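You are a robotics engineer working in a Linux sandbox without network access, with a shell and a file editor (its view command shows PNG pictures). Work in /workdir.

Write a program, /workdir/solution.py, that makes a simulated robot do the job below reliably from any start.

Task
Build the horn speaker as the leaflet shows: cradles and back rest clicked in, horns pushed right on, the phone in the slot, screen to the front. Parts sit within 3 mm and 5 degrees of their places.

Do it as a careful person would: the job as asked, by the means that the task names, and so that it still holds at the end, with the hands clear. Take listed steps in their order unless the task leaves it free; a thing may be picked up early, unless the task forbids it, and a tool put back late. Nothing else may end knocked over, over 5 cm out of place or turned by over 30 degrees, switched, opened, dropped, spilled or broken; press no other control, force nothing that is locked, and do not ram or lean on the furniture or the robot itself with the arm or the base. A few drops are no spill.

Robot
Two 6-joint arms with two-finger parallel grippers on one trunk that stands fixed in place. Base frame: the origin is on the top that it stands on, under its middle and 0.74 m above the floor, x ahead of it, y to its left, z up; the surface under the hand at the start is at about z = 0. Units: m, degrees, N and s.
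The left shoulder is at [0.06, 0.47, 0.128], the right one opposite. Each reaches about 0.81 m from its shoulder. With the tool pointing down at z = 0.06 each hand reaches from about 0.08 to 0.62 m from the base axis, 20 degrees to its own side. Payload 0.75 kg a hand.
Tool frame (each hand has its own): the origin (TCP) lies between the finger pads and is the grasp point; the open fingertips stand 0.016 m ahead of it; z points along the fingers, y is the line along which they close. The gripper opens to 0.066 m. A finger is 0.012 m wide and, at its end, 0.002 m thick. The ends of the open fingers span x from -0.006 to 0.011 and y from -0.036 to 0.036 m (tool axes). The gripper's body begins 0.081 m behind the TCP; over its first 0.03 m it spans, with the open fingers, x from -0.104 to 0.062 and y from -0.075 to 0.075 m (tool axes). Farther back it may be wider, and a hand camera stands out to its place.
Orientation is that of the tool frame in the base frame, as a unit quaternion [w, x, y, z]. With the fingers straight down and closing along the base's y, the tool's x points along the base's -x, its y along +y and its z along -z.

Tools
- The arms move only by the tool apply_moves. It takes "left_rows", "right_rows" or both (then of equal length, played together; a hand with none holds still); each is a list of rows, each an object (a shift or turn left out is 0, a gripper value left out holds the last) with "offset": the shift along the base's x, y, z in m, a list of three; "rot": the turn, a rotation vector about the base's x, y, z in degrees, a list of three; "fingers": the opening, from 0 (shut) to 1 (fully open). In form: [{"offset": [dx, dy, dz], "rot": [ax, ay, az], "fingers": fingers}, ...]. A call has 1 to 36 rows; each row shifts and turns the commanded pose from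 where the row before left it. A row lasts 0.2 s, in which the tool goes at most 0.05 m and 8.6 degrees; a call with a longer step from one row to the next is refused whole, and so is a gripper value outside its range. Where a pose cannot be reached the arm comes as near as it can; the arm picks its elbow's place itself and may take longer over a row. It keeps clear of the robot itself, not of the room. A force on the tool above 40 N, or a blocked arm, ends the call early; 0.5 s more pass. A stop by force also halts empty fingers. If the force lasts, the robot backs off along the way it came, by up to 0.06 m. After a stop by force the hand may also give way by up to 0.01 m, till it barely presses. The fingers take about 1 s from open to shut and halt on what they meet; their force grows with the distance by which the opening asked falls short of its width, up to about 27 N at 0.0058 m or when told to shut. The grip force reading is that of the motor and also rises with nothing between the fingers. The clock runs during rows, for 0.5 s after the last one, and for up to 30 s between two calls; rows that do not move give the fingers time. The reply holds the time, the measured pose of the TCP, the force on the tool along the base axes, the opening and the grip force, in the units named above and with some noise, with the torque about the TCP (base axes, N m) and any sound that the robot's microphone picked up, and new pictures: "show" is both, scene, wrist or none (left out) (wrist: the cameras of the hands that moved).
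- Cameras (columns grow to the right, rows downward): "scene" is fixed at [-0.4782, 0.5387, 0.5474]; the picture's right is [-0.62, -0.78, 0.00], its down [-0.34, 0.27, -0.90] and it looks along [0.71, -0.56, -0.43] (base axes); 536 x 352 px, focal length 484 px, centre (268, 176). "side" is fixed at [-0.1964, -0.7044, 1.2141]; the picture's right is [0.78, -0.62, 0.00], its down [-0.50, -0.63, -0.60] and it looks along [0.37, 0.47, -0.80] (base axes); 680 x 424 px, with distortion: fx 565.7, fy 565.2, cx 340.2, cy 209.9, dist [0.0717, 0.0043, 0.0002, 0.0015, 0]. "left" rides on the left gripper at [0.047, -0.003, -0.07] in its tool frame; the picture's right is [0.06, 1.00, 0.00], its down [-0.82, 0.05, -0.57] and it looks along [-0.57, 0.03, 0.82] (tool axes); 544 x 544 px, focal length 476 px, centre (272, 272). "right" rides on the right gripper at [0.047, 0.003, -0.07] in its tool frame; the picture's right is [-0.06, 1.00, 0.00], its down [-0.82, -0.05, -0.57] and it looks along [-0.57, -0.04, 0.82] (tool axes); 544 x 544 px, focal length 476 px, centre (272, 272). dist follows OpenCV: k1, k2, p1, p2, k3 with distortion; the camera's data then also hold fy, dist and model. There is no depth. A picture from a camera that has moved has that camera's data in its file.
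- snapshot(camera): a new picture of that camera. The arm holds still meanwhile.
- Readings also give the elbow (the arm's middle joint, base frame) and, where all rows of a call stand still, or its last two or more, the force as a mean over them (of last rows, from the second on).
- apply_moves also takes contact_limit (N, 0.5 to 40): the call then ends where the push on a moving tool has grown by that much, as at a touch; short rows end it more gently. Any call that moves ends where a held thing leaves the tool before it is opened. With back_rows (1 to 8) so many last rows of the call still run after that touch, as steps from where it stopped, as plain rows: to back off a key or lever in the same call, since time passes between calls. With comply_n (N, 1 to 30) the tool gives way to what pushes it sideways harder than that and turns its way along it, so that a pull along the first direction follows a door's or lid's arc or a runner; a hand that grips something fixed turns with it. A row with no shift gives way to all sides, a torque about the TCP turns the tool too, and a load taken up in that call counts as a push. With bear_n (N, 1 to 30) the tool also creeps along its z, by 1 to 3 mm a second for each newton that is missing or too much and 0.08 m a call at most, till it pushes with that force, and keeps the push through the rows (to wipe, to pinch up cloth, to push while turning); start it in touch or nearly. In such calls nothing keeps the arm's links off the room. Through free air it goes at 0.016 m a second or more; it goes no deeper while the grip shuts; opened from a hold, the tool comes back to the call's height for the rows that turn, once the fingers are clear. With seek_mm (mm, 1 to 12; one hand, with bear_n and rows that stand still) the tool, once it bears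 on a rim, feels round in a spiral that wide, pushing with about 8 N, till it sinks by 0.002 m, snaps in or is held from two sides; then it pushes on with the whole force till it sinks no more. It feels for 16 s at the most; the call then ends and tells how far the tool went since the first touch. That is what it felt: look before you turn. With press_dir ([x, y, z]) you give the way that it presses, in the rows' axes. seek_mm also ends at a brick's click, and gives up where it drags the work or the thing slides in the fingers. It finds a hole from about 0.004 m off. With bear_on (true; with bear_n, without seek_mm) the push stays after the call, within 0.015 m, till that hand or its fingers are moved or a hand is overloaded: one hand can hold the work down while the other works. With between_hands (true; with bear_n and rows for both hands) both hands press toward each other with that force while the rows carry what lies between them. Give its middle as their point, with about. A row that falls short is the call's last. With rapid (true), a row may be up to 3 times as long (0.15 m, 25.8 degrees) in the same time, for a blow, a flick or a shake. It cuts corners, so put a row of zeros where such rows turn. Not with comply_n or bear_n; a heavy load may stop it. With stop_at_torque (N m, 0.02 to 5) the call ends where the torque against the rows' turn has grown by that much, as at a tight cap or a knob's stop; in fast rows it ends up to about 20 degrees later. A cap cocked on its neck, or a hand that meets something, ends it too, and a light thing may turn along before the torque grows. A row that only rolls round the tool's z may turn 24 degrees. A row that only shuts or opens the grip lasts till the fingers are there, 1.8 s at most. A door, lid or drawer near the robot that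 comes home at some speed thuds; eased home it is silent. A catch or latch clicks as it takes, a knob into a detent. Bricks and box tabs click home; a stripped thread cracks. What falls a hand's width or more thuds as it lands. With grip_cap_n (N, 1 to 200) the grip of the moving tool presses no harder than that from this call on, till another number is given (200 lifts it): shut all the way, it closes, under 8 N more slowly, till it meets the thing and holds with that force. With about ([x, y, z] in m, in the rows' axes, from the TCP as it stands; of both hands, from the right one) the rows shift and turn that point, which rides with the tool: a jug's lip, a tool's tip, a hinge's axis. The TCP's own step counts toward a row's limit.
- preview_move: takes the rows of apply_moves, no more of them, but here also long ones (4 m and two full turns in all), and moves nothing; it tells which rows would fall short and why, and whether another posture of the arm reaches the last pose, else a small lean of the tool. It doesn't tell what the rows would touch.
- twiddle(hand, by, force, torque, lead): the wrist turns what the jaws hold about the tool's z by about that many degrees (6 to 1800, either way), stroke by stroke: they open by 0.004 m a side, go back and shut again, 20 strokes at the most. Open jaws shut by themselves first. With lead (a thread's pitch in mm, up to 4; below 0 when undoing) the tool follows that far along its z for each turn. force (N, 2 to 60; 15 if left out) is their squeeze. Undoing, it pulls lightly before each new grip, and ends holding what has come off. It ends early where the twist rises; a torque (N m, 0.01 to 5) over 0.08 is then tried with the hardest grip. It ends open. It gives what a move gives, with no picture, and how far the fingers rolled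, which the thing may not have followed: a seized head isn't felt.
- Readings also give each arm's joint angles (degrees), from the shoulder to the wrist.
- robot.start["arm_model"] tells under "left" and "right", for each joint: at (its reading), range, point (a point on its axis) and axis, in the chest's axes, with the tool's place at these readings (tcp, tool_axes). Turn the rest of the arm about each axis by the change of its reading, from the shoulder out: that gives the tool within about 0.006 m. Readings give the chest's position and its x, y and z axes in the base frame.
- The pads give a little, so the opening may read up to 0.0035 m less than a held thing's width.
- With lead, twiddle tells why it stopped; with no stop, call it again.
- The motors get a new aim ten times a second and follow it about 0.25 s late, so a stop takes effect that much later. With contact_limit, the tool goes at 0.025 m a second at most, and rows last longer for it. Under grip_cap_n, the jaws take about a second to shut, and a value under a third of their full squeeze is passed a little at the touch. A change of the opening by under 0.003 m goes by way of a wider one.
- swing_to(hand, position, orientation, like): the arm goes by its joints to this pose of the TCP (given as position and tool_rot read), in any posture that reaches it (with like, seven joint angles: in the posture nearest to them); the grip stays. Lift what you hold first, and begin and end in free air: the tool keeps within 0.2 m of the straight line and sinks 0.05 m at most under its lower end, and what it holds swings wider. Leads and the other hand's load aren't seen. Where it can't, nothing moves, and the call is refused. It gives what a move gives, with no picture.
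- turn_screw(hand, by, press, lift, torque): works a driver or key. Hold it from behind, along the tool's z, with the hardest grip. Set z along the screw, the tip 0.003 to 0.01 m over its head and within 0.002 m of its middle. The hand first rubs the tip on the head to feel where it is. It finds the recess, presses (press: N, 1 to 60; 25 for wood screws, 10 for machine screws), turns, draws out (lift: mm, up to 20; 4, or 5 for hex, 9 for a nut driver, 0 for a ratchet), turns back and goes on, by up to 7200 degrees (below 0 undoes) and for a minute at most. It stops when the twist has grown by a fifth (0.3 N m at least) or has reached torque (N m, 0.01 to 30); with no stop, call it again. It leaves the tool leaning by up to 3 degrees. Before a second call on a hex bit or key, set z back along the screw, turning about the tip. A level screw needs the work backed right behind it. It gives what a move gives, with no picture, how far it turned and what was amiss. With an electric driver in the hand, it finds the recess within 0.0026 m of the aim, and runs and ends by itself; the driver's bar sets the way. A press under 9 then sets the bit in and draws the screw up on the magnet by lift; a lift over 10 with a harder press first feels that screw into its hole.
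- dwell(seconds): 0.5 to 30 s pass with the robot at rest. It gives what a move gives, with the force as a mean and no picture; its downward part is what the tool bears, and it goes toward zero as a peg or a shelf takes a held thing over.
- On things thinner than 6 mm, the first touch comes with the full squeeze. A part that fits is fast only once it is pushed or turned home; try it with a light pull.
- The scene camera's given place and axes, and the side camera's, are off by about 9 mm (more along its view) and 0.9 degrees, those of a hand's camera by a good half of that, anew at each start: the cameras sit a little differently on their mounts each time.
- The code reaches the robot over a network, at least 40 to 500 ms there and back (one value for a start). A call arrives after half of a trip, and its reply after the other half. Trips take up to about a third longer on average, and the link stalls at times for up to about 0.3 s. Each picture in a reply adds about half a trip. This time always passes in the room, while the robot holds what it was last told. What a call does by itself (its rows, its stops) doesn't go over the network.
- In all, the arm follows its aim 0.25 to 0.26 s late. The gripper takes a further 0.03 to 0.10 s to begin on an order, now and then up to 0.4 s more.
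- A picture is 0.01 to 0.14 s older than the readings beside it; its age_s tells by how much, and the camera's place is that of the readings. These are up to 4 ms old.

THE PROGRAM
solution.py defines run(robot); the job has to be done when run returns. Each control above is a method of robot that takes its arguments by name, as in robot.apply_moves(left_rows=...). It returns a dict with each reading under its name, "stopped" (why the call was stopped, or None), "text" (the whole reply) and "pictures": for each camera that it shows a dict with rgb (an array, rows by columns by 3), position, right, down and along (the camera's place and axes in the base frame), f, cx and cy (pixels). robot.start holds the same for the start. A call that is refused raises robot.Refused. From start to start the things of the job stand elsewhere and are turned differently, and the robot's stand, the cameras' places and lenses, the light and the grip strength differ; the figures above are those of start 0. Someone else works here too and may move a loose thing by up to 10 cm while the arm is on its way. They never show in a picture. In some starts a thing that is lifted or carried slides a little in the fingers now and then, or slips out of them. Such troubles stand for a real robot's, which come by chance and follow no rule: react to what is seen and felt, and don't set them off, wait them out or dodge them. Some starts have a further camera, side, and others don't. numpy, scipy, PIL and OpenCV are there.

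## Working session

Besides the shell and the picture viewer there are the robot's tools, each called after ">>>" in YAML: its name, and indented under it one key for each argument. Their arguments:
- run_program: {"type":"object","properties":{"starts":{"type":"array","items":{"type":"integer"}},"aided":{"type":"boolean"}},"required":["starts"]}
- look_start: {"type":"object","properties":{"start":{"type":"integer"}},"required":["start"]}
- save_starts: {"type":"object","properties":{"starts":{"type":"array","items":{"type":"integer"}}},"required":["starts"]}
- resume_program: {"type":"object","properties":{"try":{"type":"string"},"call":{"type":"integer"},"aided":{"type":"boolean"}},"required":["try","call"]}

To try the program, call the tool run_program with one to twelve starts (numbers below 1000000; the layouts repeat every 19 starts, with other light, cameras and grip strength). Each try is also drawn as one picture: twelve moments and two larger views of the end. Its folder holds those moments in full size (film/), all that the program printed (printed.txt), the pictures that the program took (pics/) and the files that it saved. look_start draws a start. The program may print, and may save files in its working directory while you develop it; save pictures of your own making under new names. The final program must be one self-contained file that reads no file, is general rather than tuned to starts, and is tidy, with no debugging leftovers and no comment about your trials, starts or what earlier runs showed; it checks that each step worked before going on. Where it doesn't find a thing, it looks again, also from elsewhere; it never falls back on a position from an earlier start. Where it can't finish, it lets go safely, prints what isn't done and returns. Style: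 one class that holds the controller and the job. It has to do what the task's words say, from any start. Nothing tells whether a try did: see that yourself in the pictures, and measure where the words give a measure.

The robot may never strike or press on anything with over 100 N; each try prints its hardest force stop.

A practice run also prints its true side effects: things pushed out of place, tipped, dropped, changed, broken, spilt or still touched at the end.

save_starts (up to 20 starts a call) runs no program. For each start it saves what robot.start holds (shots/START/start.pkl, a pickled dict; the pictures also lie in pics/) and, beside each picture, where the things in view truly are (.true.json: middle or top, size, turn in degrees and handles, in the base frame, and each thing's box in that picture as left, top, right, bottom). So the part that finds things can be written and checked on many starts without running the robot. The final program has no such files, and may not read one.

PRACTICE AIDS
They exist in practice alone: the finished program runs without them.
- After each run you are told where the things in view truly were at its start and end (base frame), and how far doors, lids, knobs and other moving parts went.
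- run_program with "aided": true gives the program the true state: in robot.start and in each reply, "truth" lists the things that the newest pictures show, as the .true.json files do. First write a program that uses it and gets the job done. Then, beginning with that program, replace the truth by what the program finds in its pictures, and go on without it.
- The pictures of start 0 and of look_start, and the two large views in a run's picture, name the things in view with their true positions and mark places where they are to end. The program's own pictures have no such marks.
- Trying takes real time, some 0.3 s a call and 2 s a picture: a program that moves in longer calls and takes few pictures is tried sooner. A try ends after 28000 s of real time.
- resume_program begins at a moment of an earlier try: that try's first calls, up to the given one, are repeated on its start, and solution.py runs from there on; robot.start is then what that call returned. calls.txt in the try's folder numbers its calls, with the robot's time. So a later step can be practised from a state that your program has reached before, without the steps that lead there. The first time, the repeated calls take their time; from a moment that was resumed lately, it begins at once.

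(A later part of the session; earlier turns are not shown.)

```bash
cd /workdir && cat src/a_geometry.py src/b_vision.py
```

```text
"""Builds the horn speaker: cradles, duct, horns, back rest and phone, in the leaflet's order.

Every part has a simple solid model. Fitting the models' edges to the hand cameras' pictures tells
where the cameras and the parts truly are, and from that each arm's errors are learnt on the way.
One hand holds a part while the other one watches it go in.

Lengths are in mm and angles in degrees. Poses are 4 x 4 matrices in the frame of the parts board:
its origin lies on the table under the middle of the speaker's base, x points to the back, z up.
"""
import itertools
from types import SimpleNamespace

import cv2
import numpy as np
from scipy.spatial import ConvexHull
from scipy.spatial.transform import Rotation

RAD = np.pi / 180
HANDS = ("left", "right")
OTHER = {"left": "right", "right": "left"}
SIDE = {"left": 1, "right": -1}


# ---------------------------------------------------------------------------------------- poses

def shift(x=0.0, y=0.0, z=0.0):
    pose = np.eye(4)
    pose[:3, 3] = x, y, z
    return pose


def turn(x=0.0, y=0.0, z=0.0):
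    """The pose turned by the rotation vector (x, y, z)."""
    pose = np.eye(4)
    pose[:3, :3] = cv2.Rodrigues(np.array([x, y, z], float) * RAD)[0]
    return pose


def inverse(pose):
    back = np.eye(4)
    back[:3, :3] = pose[:3, :3].T
    back[:3, 3] = -pose[:3, 3] @ pose[:3, :3]
    return back


def carry(pose, points):
    return np.asarray(points) @ pose[:3, :3].T + pose[:3, 3]


def gap(start, end):
    """Shift and rotation vector, along the outer axes, that lead from one pose to another."""
    spin = Rotation.from_matrix(end[:3, :3] @ start[:3, :3].T).as_rotvec(degrees=True)
    return np.concatenate([end[:3, 3] - start[:3, 3], spin])


def nudged(pose, step):
    """The pose after a step as gap() gives it."""
    moved = turn(*step[3:]) @ pose
    moved[:3, 3] = pose[:3, 3] + step[:3]
    return moved


def sizes(step):
    return np.linalg.norm(step[:3]), np.linalg.norm(step[3:])


def spread(distance, angle):
    """Standard deviations of a pose."""
    return np.concatenate([np.broadcast_to(distance, 3), np.broadcast_to(angle, 3)]).astype(float)


def pointing(yaw, lean=0.0):
    """A tool that points down, leans the way its camera looks and has that camera look towards yaw."""
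    return turn(z=yaw) @ turn(y=180 - lean)


# --------------------------------------------------------------------------------------- models

COLOURS = {  # logarithms of brightness, red over green and green over blue, facing up, against the board's
    "table": (-0.6, -0.14, -0.25), "board": (0, 0, 0), "wood": (0.43, 0, 0.1), "rim": (-0.2, 0.04, 0.01),
    "hole": (-0.9, 0.04, 0), "dark": (-0.17, -0.15, -0.19), "black": (-0.55, -0.14, -0.17),
    "orange": (0.14, 0.35, 0.34), "grey": (0.48, -0.14, -0.14), "teal": (0.12, -0.92, -0.17),
    "screen": (-0.1, -0.08, -0.17), "paper": (0.8, -0.14, -0.14), "robot": (-0.5, -0.13, -0.15),
}
STUFF = {name: index for index, name in enumerate(COLOURS)}
TONES = np.array(list(COLOURS.values()), np.float32)
TO_TONE = np.array([(1 / 3, 1, 0), (1 / 3, -1, 1), (1 / 3, 0, -1)], np.float32)  # from logarithms of red, green, blue


def box(x0, x1, y0, y1, z0, z1):
    return np.array(list(itertools.product((x0, x1), (y0, y1), (z0, z1))), float)


def prism(outline, axis, low, high):
    return np.array([np.insert(np.array(point, float), axis, level)
                     for point in outline for level in (low, high)])


def rounded(a0, a1, b0, b1, radius):
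    arc = np.linspace(0, np.pi / 2, 4)
    return [(a + sa * radius * (np.cos(t) - 1), b + sb * radius * (np.sin(t) - 1))
            for a, sa in ((a0, -1), (a1, 1)) for b, sb in ((b0, -1), (b1, 1)) for t in arc]


def disc(radius, x=0.0):
    return [(x + radius * np.cos(t), radius * np.sin(t)) for t in np.arange(8) * np.pi / 4]


def socket(x, y, outer, inner, top):
    """Four walls on the board round a rectangular hole."""
    walls = []
    for s in (-1, 1):
        walls.append(box(x + s * inner[0], x + s * outer[0], y - outer[1], y + outer[1], 9, top))
        walls.append(box(x - inner[0], x + inner[0], y + s * inner[1], y + s * outer[1], 9, top))
    return walls


def convex(stuff, corners):
    """A convex piece: its planes and their stuff, its edges, and points all over its faces."""
    hull = ConvexHull(corners)
    _, first, plane_of = np.unique(hull.equations.round(3), axis=0, return_index=True, return_inverse=True)
    planes, plane_of = hull.equations[first], plane_of.ravel()
    stuffs = np.full(len(planes), STUFF[stuff])
    if stuff == "wood":  # plywood is darker on its cut edges
        stuffs[np.abs(planes[:, np.ptp(corners, axis=0).argmin()]) < 0.9] = STUFF["rim"]
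    edges = [corners[np.delete(triangle, k)]
             for i, triangle in enumerate(hull.simplices) for k, j in enumerate(hull.neighbors[i])
             if j > i and hull.equations[i, :3] @ hull.equations[j, :3] < 0.9995]
    triangles = corners[hull.simplices]
    areas = np.linalg.norm(np.cross(*(triangles[:, 1:] - triangles[:, :1]).transpose(1, 0, 2)), axis=1) / 2
    random = np.random.default_rng(0)
    chosen = random.choice(len(areas), int(hull.area / 10) + 1, p=areas / areas.sum())
    dots = np.einsum("ni,nij->nj", random.dirichlet((1, 1, 1), len(chosen)), triangles[chosen])
    return SimpleNamespace(corners=corners, planes=planes, stuffs=stuffs, edges=edges,
                           skin=np.c_[dots, planes[plane_of[chosen], :3], stuffs[plane_of[chosen]]])


def model(**pieces):
    """A solid made of convex pieces, given as lists of corner sets by the name of their stuff."""
    solids = [convex(stuff, corners) for stuff, corner_sets in pieces.items() for corners in corner_sets]
    points, ways = [], []
    for a, b in (edge for solid in solids for edge in solid.edges):
        length = np.linalg.norm(b - a)
        count = max(1, round(length / (2 if length < 160 else 6)))
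        points.append(a + np.outer((np.arange(count) + 0.5) / count, b - a))
        ways.append(np.tile((b - a) / length, (count, 1)))
    points = np.vstack(points)
    corners = np.vstack([solid.corners for solid in solids])
    outline = np.vstack([corners, points])
    skin = np.vstack([solid.skin for solid in solids])
    for solid in solids:
        skin = skin[((skin[:, :3] + 0.01 * skin[:, 3:6]) @ solid.planes[:, :3].T + solid.planes[:, 3]).max(1) > 0]
    return SimpleNamespace(
        solids=solids, points=points, ways=np.vstack(ways), corners=corners,
        outline=outline[np.unique((outline // 4).astype(int), axis=0, return_index=True)[1]],
        skin=np.random.default_rng(0).permutation(skin)[:600].astype(np.float32),
        lows=np.array([solid.corners.min(0) for solid in solids]),
        highs=np.array([solid.corners.max(0) for solid in solids]),
        middle=(corners.min(0) + corners.max(0)) / 2)


def finger(side):
    """A finger in the tool's frame, with the gripper shut."""
    blade = [(x, y, 16) for x in (0.3, 10.3) for y in (0, 1.5)]
    blade += [(-23.8, 6.6, -50), (-23.8, 21.5, -50), (19.4, 4.1, -30), (19.4, 21.5, -30), (19.4, 7, -50)]
    root = prism([(19, -30), (29, -40), (29, -52), (18, -81), (-15, -81), (-23.8, -50)], 1, 7, 22)
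    return model(robot=[np.array(blade) * (1, side, 1), root * (1, side, 1)])


BOTH = (-1, 1)
MODELS = {
    "board": model(
        board=[box(-80, 150, -350, 350, 0, 9)],
        dark=[box(a * 58.5, a * 28, b * 75.4, b * 83.5, 9, 15) for a in BOTH for b in BOTH]
        + [box(a * 58.5, a * 50.4, b * 53, b * 75.4, 9, 15) for a in BOTH for b in BOTH]
        + [box(15, 31, b * 255, b * 295, 9, 28) for b in BOTH]
        + socket(103, -190, (35, 9), (20.8, 3.9), 18) + socket(103, -245, (35, 9), (20.8, 3.9), 18)
        + socket(123, -65, (13, 37), (4.8, 29.8), 31) + socket(127, 70, (10, 28), (4, 22.8), 43)),
    "base": model(
        wood=[prism(rounded(-50, 50, -75, 75, 6), 2, 9, 21)],
        hole=[box(31.75, 38.25, -15.25, 15.25, 20, 21.02)]
        + [box(-20.25, 20.25, b * 39.75, b * 46.25, 20, 21.02) for b in BOTH]),
    "cradle": model(
        wood=[box(-22.5, 22.5, -3, 3, 8, 34)]
        + [prism([(a * 38, 8), (a * 38, 60), (a * 26.2, 60), (a * 22.5, 55.3), (a * 22.5, 8)], 1, -3, 3)
           for a in BOTH],
        rim=[box(-20, 20, -3, 3, 0, 8)]),
    "duct": model(
        grey=[np.vstack([box(-22, 22, -75, 75, -22, 22), box(-20.4, 20.4, -78, 78, -20.4, 20.4)])],
        dark=[box(-26, 26, b * 35.5, b * 39, -26, 26) for b in BOTH]
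        + [box(-19.5, 19.5, b * 77, b * 78.02, -19.5, 19.5) for b in BOTH],
        black=[box(-5, 5, -30, 30, 21, 22.02)]),
    "horn": model(
        orange=[box(10.6, 44.5, -25, 25, -25, 25),
                np.vstack([box(10.6, 10.6, -25, 25, -25, 25), box(-44.5, -44.5, -44, 44, -44, 44)])],
        hole=[box(43.5, 44.52, -22.5, 22.5, -22.5, 22.5), box(-44.52, -44, -42, 42, -42, 42)]),
    "rest": model(
        wood=[prism(rounded(-22, 22, 100, 126, 5) + [(-22, 8), (22, 8)], 0, -3, 3)],
        rim=[box(-3, 3, -15, 15, 0, 8)],
        dark=[box(-29, -3, -14.8, 14.8, 101.7, 114)]),
    "phone": model(
        teal=[prism(rounded(-29, 29, 0, 124, 7), 0, -4, 4)],
        screen=[prism(rounded(-27, 27, 2, 122, 5), 0, -4.05, -3)]),
    "leaflet": model(paper=[prism([(-96, 0), (-96, 2), (94, 265), (96, 264), (-94, 0)], 1, -210, 210)]),
    "hand": model(robot=[
        box(-24, 24, -78, 78, -116, -78), box(-36, 26, -30, 30, -230, -116), box(24, 62, -14, 14, -100, -72),
        prism([(-30, -160), (-30, -135), (-104, -105), (-118, -145), (-75, -165)], 1, -26, 26)]),
    "finger+": finger(1),
    "finger-": finger(-1),
    "link": model(robot=[box(-25, 310, -30, 30, -25, 25)]),
    "stand": model(robot=[
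        prism(disc(48), 2, 0, 75), np.vstack([prism(disc(26), 2, 75, 76), prism(disc(26, -150), 2, 600, 601)])]
        + [prism(disc(radius), 2, 0, top) + (60, b * 470, 0) for b in BOTH for radius, top in ((105, 20), (65, 150))]),
}

KIND = {"board": "board", "base": "base", "leaflet": "leaflet", "stand": "stand", "duct": "duct",
        "left cradle": "cradle", "right cradle": "cradle", "left horn": "horn", "right horn": "horn",
        "back rest": "rest", "phone": "phone"}

HOLDERS = {  # where the board holds a part ready
    "left cradle": shift(103, -190, 10), "right cradle": shift(103, -245, 10),
    "left horn": shift(-9.6, 275, 53), "right horn": shift(-9.6, -275, 53),
    "back rest": shift(127.3, 70, 9) @ turn(y=-1.5), "phone": shift(123, -65, 9),
}

PLACES = {  # where the parts belong on the base, in the leaflet's order
    "left cradle": shift(0, 43, 13), "right cradle": shift(0, -43, 13), "duct": shift(0, 0, 69),
    "left horn": shift(0, 92.5, 69) @ turn(z=-90), "right horn": shift(0, -92.5, 69) @ turn(z=90),
    "back rest": shift(35, 0, 13), "phone": shift(0, 0, 49),
}

ALIKE = {  # turns that leave a part as it is
    "cradle": [turn(), turn(z=180)], "duct": [turn(), turn(z=180)], "rest": [turn()], "phone": [turn()],
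    "horn": [turn(x=angle) for angle in (0, 90, 180, -90)],
}

TABS = {"cradle": (0, 20), "rest": (1, 15)}  # the axis along which a tab runs, and half its length

GRASPS = {  # the point to pinch, the axis along which the fingers close, the width there, and a cost
    "cradle": [((0, 0, 17), 1, 6, 0)] + [((a * 30, 0, 46), 0, 15.5, 4) for a in BOTH],
    "duct": [((0, y, -2), 0, 44, abs(y) / 15) for y in (0, -15, 15, -57, 57)],
    "horn": [((26, 0, 0), axis, 50, 0) for axis in (1, 2)],
    "rest": [((0, 0, z), 1, 44, abs(z - 65) / 20) for z in (65, 80, 95, 112)],
    "phone": [((0, 0, 98), 0, 8, 0)] + [((0, 0, z), 1, 58, 2 + abs(z - 85) / 20) for z in (70, 85, 105)],
}


def separation(first, first_pose, second, second_pose, limit):
    """About how far apart two solids are, up to limit; below zero where they overlap."""
    least = limit
    into_first = inverse(first_pose) @ second_pose
    for solid, other, pose in ((first, second, into_first), (second, first, inverse(into_first))):
        corners = carry(pose, other.corners)
        near = np.flatnonzero(((solid.lows - limit < corners.max(0)) & (solid.highs + limit > corners.min(0))).all(1))
        if not len(near):
            return limit
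        points = carry(pose, other.outline)
        for i in near:
            close = points[((points > solid.lows[i] - limit) & (points < solid.highs[i] + limit)).all(1)]
            if len(close):
                planes = solid.solids[i].planes
                least = min(least, (close @ planes[:, :3].T + planes[:, 3]).max(1).min())
    return least


# --------------------------------------------------------------------------------------- vision

def project(view, points):
    """Pixels of points given in the camera's frame."""
    return points[..., :2] / np.maximum(points[..., 2:], 1e-3) * view.focal + view.centre


def sample(image, pixels):
    flat = pixels.reshape(-1, 2).astype(np.float32)
    padded = np.vstack([flat, np.zeros((-len(flat) % 1000 + 1000, 2), np.float32)]).reshape(-1, 1000, 2)
    values = cv2.remap(image, padded, None, cv2.INTER_LINEAR, borderMode=cv2.BORDER_REPLICATE)
    return values.reshape(-1, image.shape[2])[:len(flat)].reshape(*pixels.shape[:-1], image.shape[2])


def cast(view, pixels, scene):
    """Depth, stuff and normal of what the scene, a dict of (model, pose), shows at these pixels."""
    rays = np.c_[(pixels - view.centre) / view.focal, np.ones(len(pixels))]
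    depth = np.full(len(pixels), 1e4)
    stuff = np.full(len(pixels), STUFF["table"])
    normal = np.tile((0.0, 0.0, 1.0), (len(pixels), 1))
    for shape, pose in scene.values():
        to_camera = inverse(view.pose) @ pose
        eye, ways = inverse(to_camera)[:3, 3], rays @ to_camera[:3, :3]
        for solid in shape.solids:
            corners = carry(to_camera, solid.corners)
            if corners[:, 2].max() < 5:
                continue
            spots = project(view, corners)
            index = np.flatnonzero(((pixels >= spots.min(0)) & (pixels <= spots.max(0))).all(1)
                                   | (corners[:, 2].min() < 5))
            if not len(index):
                continue
            slope = ways[index] @ solid.planes[:, :3].T + 1e-12
            reach = -(solid.planes[:, :3] @ eye + solid.planes[:, 3]) / slope
            entries = np.where(slope < 0, reach, -np.inf)
            entry = entries.max(1)
            hit = (entry > 0) & (entry < depth[index]) & (entry <= np.where(slope > 0, reach, np.inf).min(1))
            index = index[hit]
            plane = entries[hit].argmax(1)
            depth[index], stuff[index] = entry[hit], solid.stuffs[plane]
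            normal[index] = solid.planes[plane, :3] @ pose[:3, :3].T
    return depth, stuff, normal


def expected_tone(stuff, upward):
    """The colour of a face, which is the darker the less its normal points up."""
    return TONES[stuff] + np.log(0.5 + 0.5 * np.clip(upward, -0.3, 1))[..., None] * np.float32((1, 0, 0))


def visible_edges(view, scene, names):
    """Points on the edges of the named things that the view shows, and the step of colour at each."""
    found = []
    for owner, name in enumerate(names):
        shape, pose = scene[name]
        to_camera = inverse(view.pose) @ pose
        local = carry(to_camera, shape.points)
        pixels = project(view, local)
        along = project(view, local + shape.ways @ to_camera[:3, :3].T) - pixels
        length = np.linalg.norm(along, axis=1)
        keep = (local[:, 2] > 20) & ((pixels > 4) & (pixels < view.size - 5)).all(1)
        keep &= length * local[:, 2] > 0.25 * view.focal
        found.append((np.full(keep.sum(), owner), carry(pose, shape.points[keep]), pixels[keep],
                      along[keep, ::-1] * (-1, 1) / length[keep, None], local[keep, 2]))
    owner, points, pixels, across, depth = (np.concatenate(column) for column in zip(*found))
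    seen = np.flatnonzero(cast(view, pixels, scene)[0] > depth - 0.5)
    sides = np.vstack([pixels[seen] + 1.5 * across[seen], pixels[seen] - 1.5 * across[seen]])
    side_depth, stuff, normal = (x.reshape(2, len(seen), *x.shape[1:]) for x in cast(view, sides, scene))
    tint = expected_tone(stuff, normal[..., 2]) @ np.linalg.inv(TO_TONE)
    keep = (stuff[0] != stuff[1]) | ((normal[0] * normal[1]).sum(1) < 0.85)
    keep &= (side_depth.min(0) > depth[seen] - 12) & (stuff != STUFF["robot"]).all(0)
    seen = seen[keep]
    return SimpleNamespace(owner=owner[seen], points=points[seen], pixels=pixels[seen],
                           across=across[seen], step=(tint[0] - tint[1])[keep])


def response(change, step):
    """How well a change of colour matches the expected step; any change counts where that is faint."""
    strength = np.linalg.norm(step, axis=-1)
    signed = (change * step).sum(-1) / (strength + 1e-6)
    return np.where(strength > 0.5, signed, 0.7 * np.linalg.norm(change, axis=-1))


def match_edges(view, edges, radius):
    """For each edge point the distance across to the picture's likeliest edge, and a weight."""
    offsets = np.arange(-radius - 2, radius + 2.01, 0.5)
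    line = edges.pixels[:, None] + offsets[:, None] * edges.across[:, None]
    along = 1.5 * edges.across[:, None, ::-1] * (-1, 1)
    colour = sum(sample(view.image, line + k * along) for k in (-1, 0, 1)) / 3
    slope = response(colour[:, 4:] - colour[:, :-4], edges.step[:, None])
    contrast = (slope / ((colour[:, 4:] + colour[:, :-4]).mean(-1) / 2 + 15)).clip(0)[:, 1:-1]
    peak = (slope[:, 1:-1] >= slope[:, :-2]) & (slope[:, 1:-1] > slope[:, 2:])
    weight = peak * contrast / (contrast + 0.2)
    offsets = offsets[3:-3]
    best = (weight * np.exp(-0.7 * (offsets / radius) ** 2)).argmax(1)
    rows = np.arange(len(best))
    before, top, after = (slope[rows, best + k] for k in range(3))
    weight = weight[rows, best] * (weight[rows, best] > 0.2)
    offset = offsets[best] + 0.25 * (before - after) / np.minimum(before - 2 * top + after, -1e-6)
    return offset * (weight > 0), weight


def edge_rates(view, edges, pivot):
    """How fast the edge points move across their edges in the picture when nudged about a pivot."""
    local = carry(inverse(view.pose), edges.points)
    depth = local[:, 2:]
    rate = np.c_[edges.across, -(edges.across * local[:, :2]).sum(1, keepdims=True) / depth] * view.focal / depth
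    rate = rate @ view.pose[:3, :3].T
    return np.c_[rate, np.cross(edges.points - pivot, rate) * RAD]


def robust_step(rates, offsets, weights, radius, prior, pull):
    """The step that best explains the offsets, outliers aside, and its information matrix."""
    step = np.zeros(len(prior))
    for _ in range(5):
        weighted = rates.T * (weights / (1 + ((offsets - rates @ step) / (0.25 * radius)) ** 2))
        information = weighted @ rates
        step = np.linalg.solve(information + np.diag(prior), weighted @ offsets + prior * pull)
    return step, information


def template_scores(view, edges, poses, blur=2.0):
    """How well the edges lie on the picture's for each of these poses of theirs in the camera's frame."""
    smooth = cv2.GaussianBlur(np.log(view.image + 8), (0, 0), blur)
    slopes = np.dstack([cv2.Sobel(smooth, -1, 1, 0), cv2.Sobel(smooth, -1, 0, 1)]) * blur / 3
    pick = np.random.default_rng(0).permutation(len(edges.points))[:250]
    points, across, step = (x[pick].astype(np.float32) for x in (edges.points, edges.across, edges.step))
    scores = []
    for batch in np.array_split(poses.astype(np.float32), len(poses) // 1000 + 1):
        pixels = np.rint(project(view, points @ batch[:, :3, :3].transpose(0, 2, 1) + batch[:, None, :3, 3]))
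        inside = ((pixels >= 0) & (pixels < view.size)).all(-1)
        pixels = np.clip(pixels, 0, view.size - 1).astype(int)
        slope = slopes[pixels[..., 1], pixels[..., 0]]
        fit = response(slope[..., :3] * across[:, :1] + slope[..., 3:] * across[:, 1:], step).clip(0)
        scores.append((inside * fit / (fit + 0.3)).sum(1) / max(len(points), 1))
    return np.concatenate(scores)


def misfit(tone, expected, dimmer=0.25):
    """How badly colours agree with the expected ones; they may lie in shadow by about dimmer."""
    off = tone - expected
    tolerance = 0.045 + 0.15 * np.abs(expected[..., 1:])
    square = (off[..., 0] / np.where(off[..., 0] < 0, dimmer, 0.22)) ** 2 + ((off[..., 1:] / tolerance) ** 2).sum(-1)
    return 1.5 * np.log1p(square / 3)


def colour_map(view, scene, cell=4):
    """For a grid of pixels: their colour, how badly the known scene explains it, and that scene's depth."""
    columns, rows = view.size // cell
    pixels = (np.dstack(np.meshgrid(np.arange(columns), np.arange(rows))).reshape(-1, 2) + 0.5) * cell - 0.5
    depth, stuff, normal = cast(view, pixels, scene)
    tone = np.log(cv2.resize(view.image, (columns, rows), interpolation=cv2.INTER_AREA) + 8).reshape(-1, 3) @ TO_TONE
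    board = stuff == STUFF["board"]
    tone -= np.median(tone[board], 0) if board.sum() > 100 else np.median(tone, 0) - TONES[STUFF["table"]]
    rays = np.c_[(pixels - view.centre) / view.focal, np.ones(len(pixels))] @ view.pose[:3, :3].T
    ground = view.pose[:2, 3] + rays[:, :2] * view.pose[2, 3] / np.maximum(-rays[:, 2:], 1e-3)
    beyond = (stuff == STUFF["table"]) & ~((ground > (-240, -520)) & (ground < (390, 520))).all(1)
    cost = misfit(tone, expected_tone(stuff, normal[:, 2]), 0.45)
    cost = np.minimum(cost, misfit(tone, expected_tone(STUFF["robot"], np.zeros(1)), 0.45) + 0.7)
    cost = np.where(beyond | (stuff == STUFF["paper"]) | (stuff == STUFF["screen"]), np.minimum(cost, 0.8), cost)
    cost = cv2.erode(cost.reshape(rows, columns), np.ones((2, 2)))
    depth = cv2.erode(depth.reshape(rows, columns), np.ones((3, 3)))
    layers = np.dstack([tone.reshape(rows, columns, 3), cost, depth]).astype(np.float32)
    return SimpleNamespace(view=view, cell=cell, layers=np.pad(layers, ((1, 1), (1, 1), (0, 0))))


def colour_scores(maps, shape, poses, count):
    """How much better the pictures' colours are explained with the solid at each of these poses."""
    skin, scores = shape.skin[:count], np.zeros(len(poses))
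    for first in range(0, len(poses), 500):
        batch = poses[first:first + 500].astype(np.float32)
        expected = expected_tone(skin[:, 6].astype(int), batch[:, 2, :3] @ skin[:, 3:6].T)
        for colours in maps:
            view, layers = colours.view, colours.layers
            seen = inverse(view.pose).astype(np.float32) @ batch
            turned = seen[:, :3, :3].transpose(0, 2, 1)
            points = skin[:, :3] @ turned + seen[:, None, :3, 3]
            facing = -(points * (skin[:, 3:6] @ turned)).sum(-1) / points[..., 2]
            pose, dot = np.nonzero(facing > 0)
            points = points[pose, dot]
            cells = np.clip((project(view, points) + 0.5) / colours.cell + 1, 0, np.array(layers.shape[1::-1]) - 1)
            found = layers[cells[:, 1].astype(int), cells[:, 0].astype(int)]
            gain = (found[:, 3] - misfit(found[:, :3], expected[pose, dot])) * facing[pose, dot]
            shown = (points[:, 2] > 20) & (points[:, 2] < found[:, 4] + 3)
            scores[first:first + 500] += np.bincount(pose, gain * shown, len(batch)) / len(skin)
    return scores


def stances(shape):
    """The turns in which a solid can rest on a level surface."""
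    hull = ConvexHull(shape.corners)
    triangles = shape.corners[hull.simplices]
    areas = np.linalg.norm(np.cross(*(triangles[:, 1:] - triangles[:, :1]).transpose(1, 0, 2)), axis=1) / 2
    normals = np.unique(hull.equations[areas > 80, :3].round(1), axis=0)
    return np.array([Rotation.align_vectors([(0, 0, -1)], [normal])[0].as_matrix() for normal in normals])


def pose_grid(x=(0,), y=(0,), z=(0,), about_x=(0,), about_y=(0,), about_z=(0,)):
    return poses_from(np.array(list(itertools.product(x, y, z, about_x, about_y, about_z)), float))


def poses_from(steps):
    poses = np.tile(np.eye(4), (len(steps), 1, 1))
    poses[:, :3, 3] = steps[:, :3]
    poses[:, :3, :3] = Rotation.from_rotvec(steps[:, 3:], degrees=True).as_matrix()
    return poses
```

```bash
cd /workdir && cat src/c_arm.py src/d_control.py
```

```text
# ----------------------------------------------------------------------------------------- arms

# Joints: waist, upper arm from upright, bend of the elbow, forearm roll, wrist pitch, wrist roll.
JOINT_LOW = np.array([-170, -88, 14, -130, 12, -170.0])
JOINT_HIGH = np.array([170, 79, 160, 130, 122, 170.0])
DEAD_BAND = np.array([0.3, 0.6, 0.4, 0.1, 0.1, 0.3])  # how far a joint trails its aim
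STIFFNESS = np.array([100, 200, 180, 50, 70, 15]) * 1000 * RAD  # N mm a degree
FULL_OPENING = 66.0
PINCH = shift(5.3, 0, 13)  # where the fingertips bear, in the tool's frame

# What an arm may be off by: joint zeros, sag of the joints, place of the hand, place of the shoulder.
ERROR_SPREAD = np.concatenate([np.full(6, 2.0), (0, 0.2, 0.4, 1, 1.5, 0.2), spread(2, 0.6), spread(8, 1.0)]) + 1e-3


def arm_chain(arm, joints):
    """The tool's pose as the motors would tell it, the upper arm's and forearm's, and the joints' axes."""
    waist = shift(*arm.shoulder) @ turn(z=joints[0])
    upper = waist @ turn(y=joints[1] - 90)
    fore = upper @ shift(arm.lengths[0]) @ turn(y=joints[2])
    rolled = fore @ shift(arm.lengths[1]) @ turn(x=joints[3])
    tool = rolled @ turn(y=joints[4] + 90) @ turn(z=joints[5]) @ shift(z=arm.lengths[2])
    return SimpleNamespace(
        tool=tool, upper=upper, fore=fore,
        pivots=np.array([frame[:3, 3] for frame in (waist, waist, fore, rolled, rolled, rolled)]),
        axes=np.array([waist[:3, 2], waist[:3, 1], waist[:3, 1], fore[:3, 0], rolled[:3, 1], tool[:3, 2]]))


def arm_joints(arm, tool):
    """The joint angles, elbow up, that bring the tool to a pose in the robot's frame, or nearest to it."""
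    upper, fore, hand = arm.lengths
    wrist = tool[:3, 3] - hand * tool[:3, 2] - arm.shoulder
    reach = np.linalg.norm(wrist)
    bend = np.arccos(np.clip((reach ** 2 - upper ** 2 - fore ** 2) / (2 * upper * fore), -1, 1))
    lift = np.arccos(wrist[2] / reach) - np.arctan2(fore * np.sin(bend), upper + fore * np.cos(bend))
    waist = np.arctan2(wrist[1], wrist[0])
    rest = (turn(z=waist / RAD) @ turn(y=(lift + bend) / RAD - 90))[:3, :3].T @ tool[:3, :3]
    wrist_angles = (np.arctan2(rest[1, 2], -rest[2, 2]), np.arccos(np.clip(rest[0, 2], -1, 1)),
                    np.arctan2(rest[0, 1], -rest[0, 0]))
    return np.array([waist, lift, bend, *wrist_angles]) / RAD


def jacobian(chain, point):
    """Shift and turn of a point of the hand for a degree of each joint."""
    return np.vstack([np.cross(chain.axes, point - chain.pivots).T * RAD, chain.axes.T])


def error_rates(chain, point):
    """Shift and turn of a point of the hand for a unit of each of the arm's errors."""
    joints = jacobian(chain, point)
    weights = ((carry(chain.upper, (150, 0, 0)), 8, 2), (carry(chain.fore, (150, 0, 0)), 8, 3),
               (carry(chain.tool, (0, 0, -120)), 9, 6))
    load = sum(-newtons * jacobian(chain, place)[2] / RAD / 1000 * (np.arange(6) < bearers)
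               for place, newtons, bearers in weights)
    rigid = []
    for axes, pivot in ((chain.tool[:3, :3], chain.tool[:3, 3]), (np.eye(3), chain.pivots[0])):
        rigid.append(np.block([[axes, np.cross(axes.T, point - pivot).T * RAD], [np.zeros((3, 3)), axes]]))
    return np.hstack([joints, joints * load, *rigid])


class SpeakerBuilder:
    """The controller of both arms, and the job. A step that can't be done raises RuntimeError."""

    def __init__(self, robot):
        self.robot = robot
        self.readings = robot.start
        self.random = np.random.default_rng(0)
        self.footing = np.eye(4)  # the robot's frame in the board's
        self.at = {}  # poses of the things that no hand holds
        self.snapped = False  # whether a click was heard since this was last cleared
        self.arms = {hand: self.new_arm(hand) for hand in HANDS}
        for hand, arm in self.arms.items():
            arm.aim = self.joints(hand)

    def new_arm(self, hand):
        start = self.robot.start
        build = start["arm_model"][hand]
        points = 1000 * np.array([build["point"][1], build["point"][3], build["point"][5], build["tcp"]])
        mount = inverse(self.read_tool(hand)) @ self.new_view(start["pictures"][hand], hand).pose
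        return SimpleNamespace(
            shoulder=points[0] + 1000 * np.array(start["chest position"]),
            lengths=np.linalg.norm(np.diff(points, axis=0), axis=1), mount=mount, band=DEAD_BAND.copy(),
            errors=np.zeros(len(ERROR_SPREAD)), doubt=np.diag(ERROR_SPREAD ** 2), part=None, grip=None)

    # ------------------------------------------------------------------------ where the arms are

    def read_tool(self, hand):
        pose = shift(*1000 * np.array(self.readings[hand + "_position"]))
        pose[:3, :3] = Rotation.from_quat(np.roll(self.readings[hand + "_tool_rot"], -1)).as_matrix()
        return pose

    def joints(self, hand):
        return arm_joints(self.arms[hand], self.read_tool(hand))

    def opening(self, hand):
        return 1000 * self.readings[hand + "_opening"]

    def force(self, hand):
        reading = self.readings.get(hand + "_mean force", self.readings[hand + "_wrist_force"])
        return self.footing[:3, :3] @ reading

    def tool(self, hand, joints=None):
        """The tool's true pose, now or at the given joint angles."""
        arm = self.arms[hand]
        chain = arm_chain(arm, self.joints(hand) if joints is None else joints)
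        return self.footing @ nudged(chain.tool, error_rates(chain, chain.tool[:3, 3]) @ arm.errors)

    def solve(self, hand, tool, slack=0.0):
        """The joint angles for a true pose of the tool, or None where the arm can't take it."""
        arm = self.arms[hand]
        wanted = inverse(self.footing) @ tool
        joints = arm_joints(arm, wanted)
        for _ in range(3):
            chain = arm_chain(arm, joints)
            error = error_rates(chain, chain.tool[:3, 3]) @ arm.errors
            joints = arm_joints(arm, nudged(wanted, -error))
        inside = (joints > JOINT_LOW - slack).all() and (joints < JOINT_HIGH + slack).all()
        return joints if inside else None

    def pose_of(self, name):
        for hand, arm in self.arms.items():
            if arm.part == name:
                return self.tool(hand) @ arm.grip
        return self.at[name]

    def set_pose(self, name, pose):
        for hand, arm in self.arms.items():
            if arm.part == name:
                arm.grip = inverse(self.tool(hand)) @ pose
                return
        self.at[name] = pose

    def arm_solids(self, hand, joints=None, opening=None, load=None):
        """The arm's models and poses, with what it holds or with load, a (name, grip) that it will hold."""
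        arm = self.arms[hand]
        joints = self.joints(hand) if joints is None else joints
        half = (self.opening(hand) if opening is None else opening) / 2
        tool, chain = self.tool(hand, joints), arm_chain(arm, joints)
        solids = {hand + " hand": (MODELS["hand"], tool),
                  hand + " finger+": (MODELS["finger+"], tool @ shift(y=half)),
                  hand + " finger-": (MODELS["finger-"], tool @ shift(y=-half)),
                  hand + " forearm": (MODELS["link"], self.footing @ chain.fore)}
        part, grip = load or (arm.part, arm.grip)
        if part:
            solids[part] = (MODELS[KIND[part]], tool @ grip)
        return solids

    def things(self, without=()):
        return {name: (MODELS[KIND[name]], pose) for name, pose in self.at.items() if name not in without}

    def clearance(self, solids, obstacles, limit=20.0):
        least = min(carry(pose, shape.corners)[:, 2].min() for shape, pose in solids.values())
        for (shape, pose), (other, other_pose) in itertools.product(solids.values(), obstacles.values()):
            if least < -3:
                break
            least = min(least, separation(shape, pose, other, other_pose, limit))
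        return min(least, limit)

    # ------------------------------------------------------------------------------------ moving

    def send(self, hand, aims, pace=35.0, fingers=None, rest=0, **options):
        """Leads the arm's aim through these joint angles; tells why it was stopped, if it was."""
        arm = self.arms[hand]
        rows = []
        pose = arm_chain(arm, arm.aim).tool
        for aim in aims:
            goal = arm_chain(arm, aim).tool
            step = gap(pose, goal)
            distance, angle = sizes(step)
            count = int(max(distance / pace, angle / 7)) + 1
            rows += [{"offset": list(step[:3] / count / 1000), "rot": list(step[3:] / count)}] * count
            pose = goal
        rows += [{"offset": [0, 0, 0]}] * rest
        if fingers is not None:
            rows = [dict(row, fingers=min(fingers / FULL_OPENING, 1.0)) for row in rows]
        for first in range(0, len(rows), 36):
            self.readings = self.robot.apply_moves(**{hand + "_rows": rows[first:first + 36]}, **options)
            self.snapped |= "snap" in str(self.readings.get("heard"))
            if self.readings["stopped"]:
                arm.aim = self.joints(hand)
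                return self.readings["stopped"]
        arm.aim = aims[-1] if len(aims) else arm.aim
        return None

    def drive(self, hand, path, **options):
        """Takes the arm through free air along a path of joint angles, leading each joint by its dead band."""
        arm = self.arms[hand]
        start = self.joints(hand)
        lead = first_lead = np.clip(arm.aim - start, -arm.band, arm.band)
        arm.aim = start + lead
        place, aims = start, []
        for joints in path:
            moves = np.abs(joints - place) > 0.04
            lead = np.where(moves, np.sign(joints - place) * arm.band, lead)
            place = np.where(moves, joints, place)
            aims.append(place + lead)
        stopped = self.send(hand, aims, **options)
        if not stopped:
            reversed_ = (np.abs(lead - first_lead) > 1.2 * arm.band) & (np.abs(place - start) < 4)
            short = np.clip((place - self.joints(hand)) * np.sign(lead), -0.3, 0.3)
            arm.band = np.clip(arm.band + 0.15 * short * reversed_, 0.3 * DEAD_BAND, 3 * DEAD_BAND)
        return stopped

    def line(self, hand, start, end):
        """Joint angles along a straight move of the tool, or None if they leave the arm's range."""
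        step = gap(start, end)
        distance, angle = sizes(step)
        count = int(max(distance / 8, angle / 4)) + 1
        path = [self.solve(hand, nudged(start, step * (i + 1) / count), slack=4) for i in range(count)]
        return None if any(joints is None for joints in path) else path

    def glide(self, hand, tool, pace=12.0, **options):
        path = self.line(hand, self.tool(hand), tool)
        if path is None:
            raise RuntimeError(f"the {hand} arm can't reach")
        return self.drive(hand, path, pace=pace, **options)

    def settle(self, hand, tool, within=0.6, tries=6, point=PINCH):
        """Corrects the tool's pose until a point of the hand lies within a distance of its place."""
        for _ in range(tries):
            distance, angle = sizes(gap(self.tool(hand) @ point, tool @ point))
            if distance < within and angle < within:
                return
            self.glide(hand, tool)

    def grip(self, hand, opening):
        self.send(hand, [], fingers=opening, rest=2)

    def plan(self, hand, goal):
        """A path of joint angles to the goal that keeps the arm and its load clear, or None."""
        start = self.joints(hand)
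        obstacles = {**self.things(), **self.arm_solids(OTHER[hand])}
        ends = [(joints, self.tool(hand, joints), self.clearance(self.arm_solids(hand, joints), obstacles))
                for joints in (start, goal)]

        def leg(a, b):
            count = int(max(np.abs(b - a)[:3].max() / 2.5, np.abs(b - a).max() / 6)) + 1
            return [a + (b - a) * (i + 1) / count for i in range(count)]

        def free(joints):
            needed = min([15.0] + [room - 1.5 + 0.7 * np.abs(joints - end).max() for end, _, room in ends])
            return self.clearance(self.arm_solids(hand, joints), obstacles, 16) >= needed

        def raised(pose, height):
            for pull in (0, 0.1, 0.2):
                towards = carry(self.footing, self.arms[hand].shoulder)[:2] - pose[:2, 3]
                joints = self.solve(hand, shift(*pull * towards, max(0, height - pose[2, 3])) @ pose)
                if joints is not None:
                    return joints
            return None

        detours = [[]] + [[raised(pose, height) for _, pose, _ in ends] for height in (140, 190, 240, 290)]
        for attempt in range(45):
            if attempt >= len(detours):
                first, last = detours[self.random.integers(2, 5)]
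                middle = (start + goal) / 2 + self.random.normal(0, (20, 15, 15, 10, 15, 15)) - (0, 15, 0, 0, 0, 0)
                detours.append([first, np.clip(middle, JOINT_LOW, JOINT_HIGH), last])
            stops = [start] + [joints for joints in detours[attempt] if joints is not None] + [goal]
            path = [joints for a, b in zip(stops, stops[1:]) for joints in leg(a, b)]
            if all(free(path[i]) for i in self.random.permutation(len(path))):
                return path
        return None

    def travel(self, hand, goal, **options):
        """Takes the arm to joint angles, round whatever is in the way."""
        path = self.plan(hand, goal)
        if path is None:
            raise RuntimeError(f"the {hand} arm finds no free way")
        stopped = self.drive(hand, path, **options)
        if stopped:
            raise RuntimeError(f"the {hand} arm was stopped on its way: {stopped}")

    def park(self, hand):
        home = shift(230, SIDE[hand] * 360, 250) @ pointing(-SIDE[hand] * 45)
        self.travel(hand, arm_joints(self.arms[hand], home))

    def swing(self, hand, point, move):
        """The turn of the wrist alone that moves a point sideways; the wrist has little friction."""
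        chain = arm_chain(self.arms[hand], self.joints(hand))
        lever = carry(inverse(self.footing), point) - chain.pivots[4]
        spin = np.cross(lever, move @ self.footing[:3, :3]) / (lever @ lever) / RAD
        return np.r_[0, 0, 0, np.linalg.solve(chain.axes[3:].T, spin)]

    def flex(self, hand, point, force):
        """How far the aim has to lie beyond the joints for a point to push with a force."""
        rates = jacobian(arm_chain(self.arms[hand], self.joints(hand)), carry(inverse(self.footing), point))[:3]
        return (force @ self.footing[:3, :3]) @ rates / RAD / STIFFNESS

    def rub(self, hand, changes, way, newtons, pace=0.7, rest=2):
        """Leads the aim through these changes of the joints while the tool bears along a way."""
        aims = [self.arms[hand].aim + change for change in changes]
        self.send(hand, aims, pace=pace, rest=rest, bear_n=newtons, press_dir=list(way @ self.footing[:3, :3]))

    def relax(self, hand):
        """Gives way until the tool no longer presses on anything."""
        for _ in range(4):
            self.send(hand, [], rest=3)
            if np.linalg.norm(self.force(hand)) < 3:
                break
            change = self.flex(hand, self.tool(hand)[:3, 3], 0.7 * self.force(hand))
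            self.send(hand, [self.arms[hand].aim + change], pace=4)
        self.arms[hand].aim = self.joints(hand)
```

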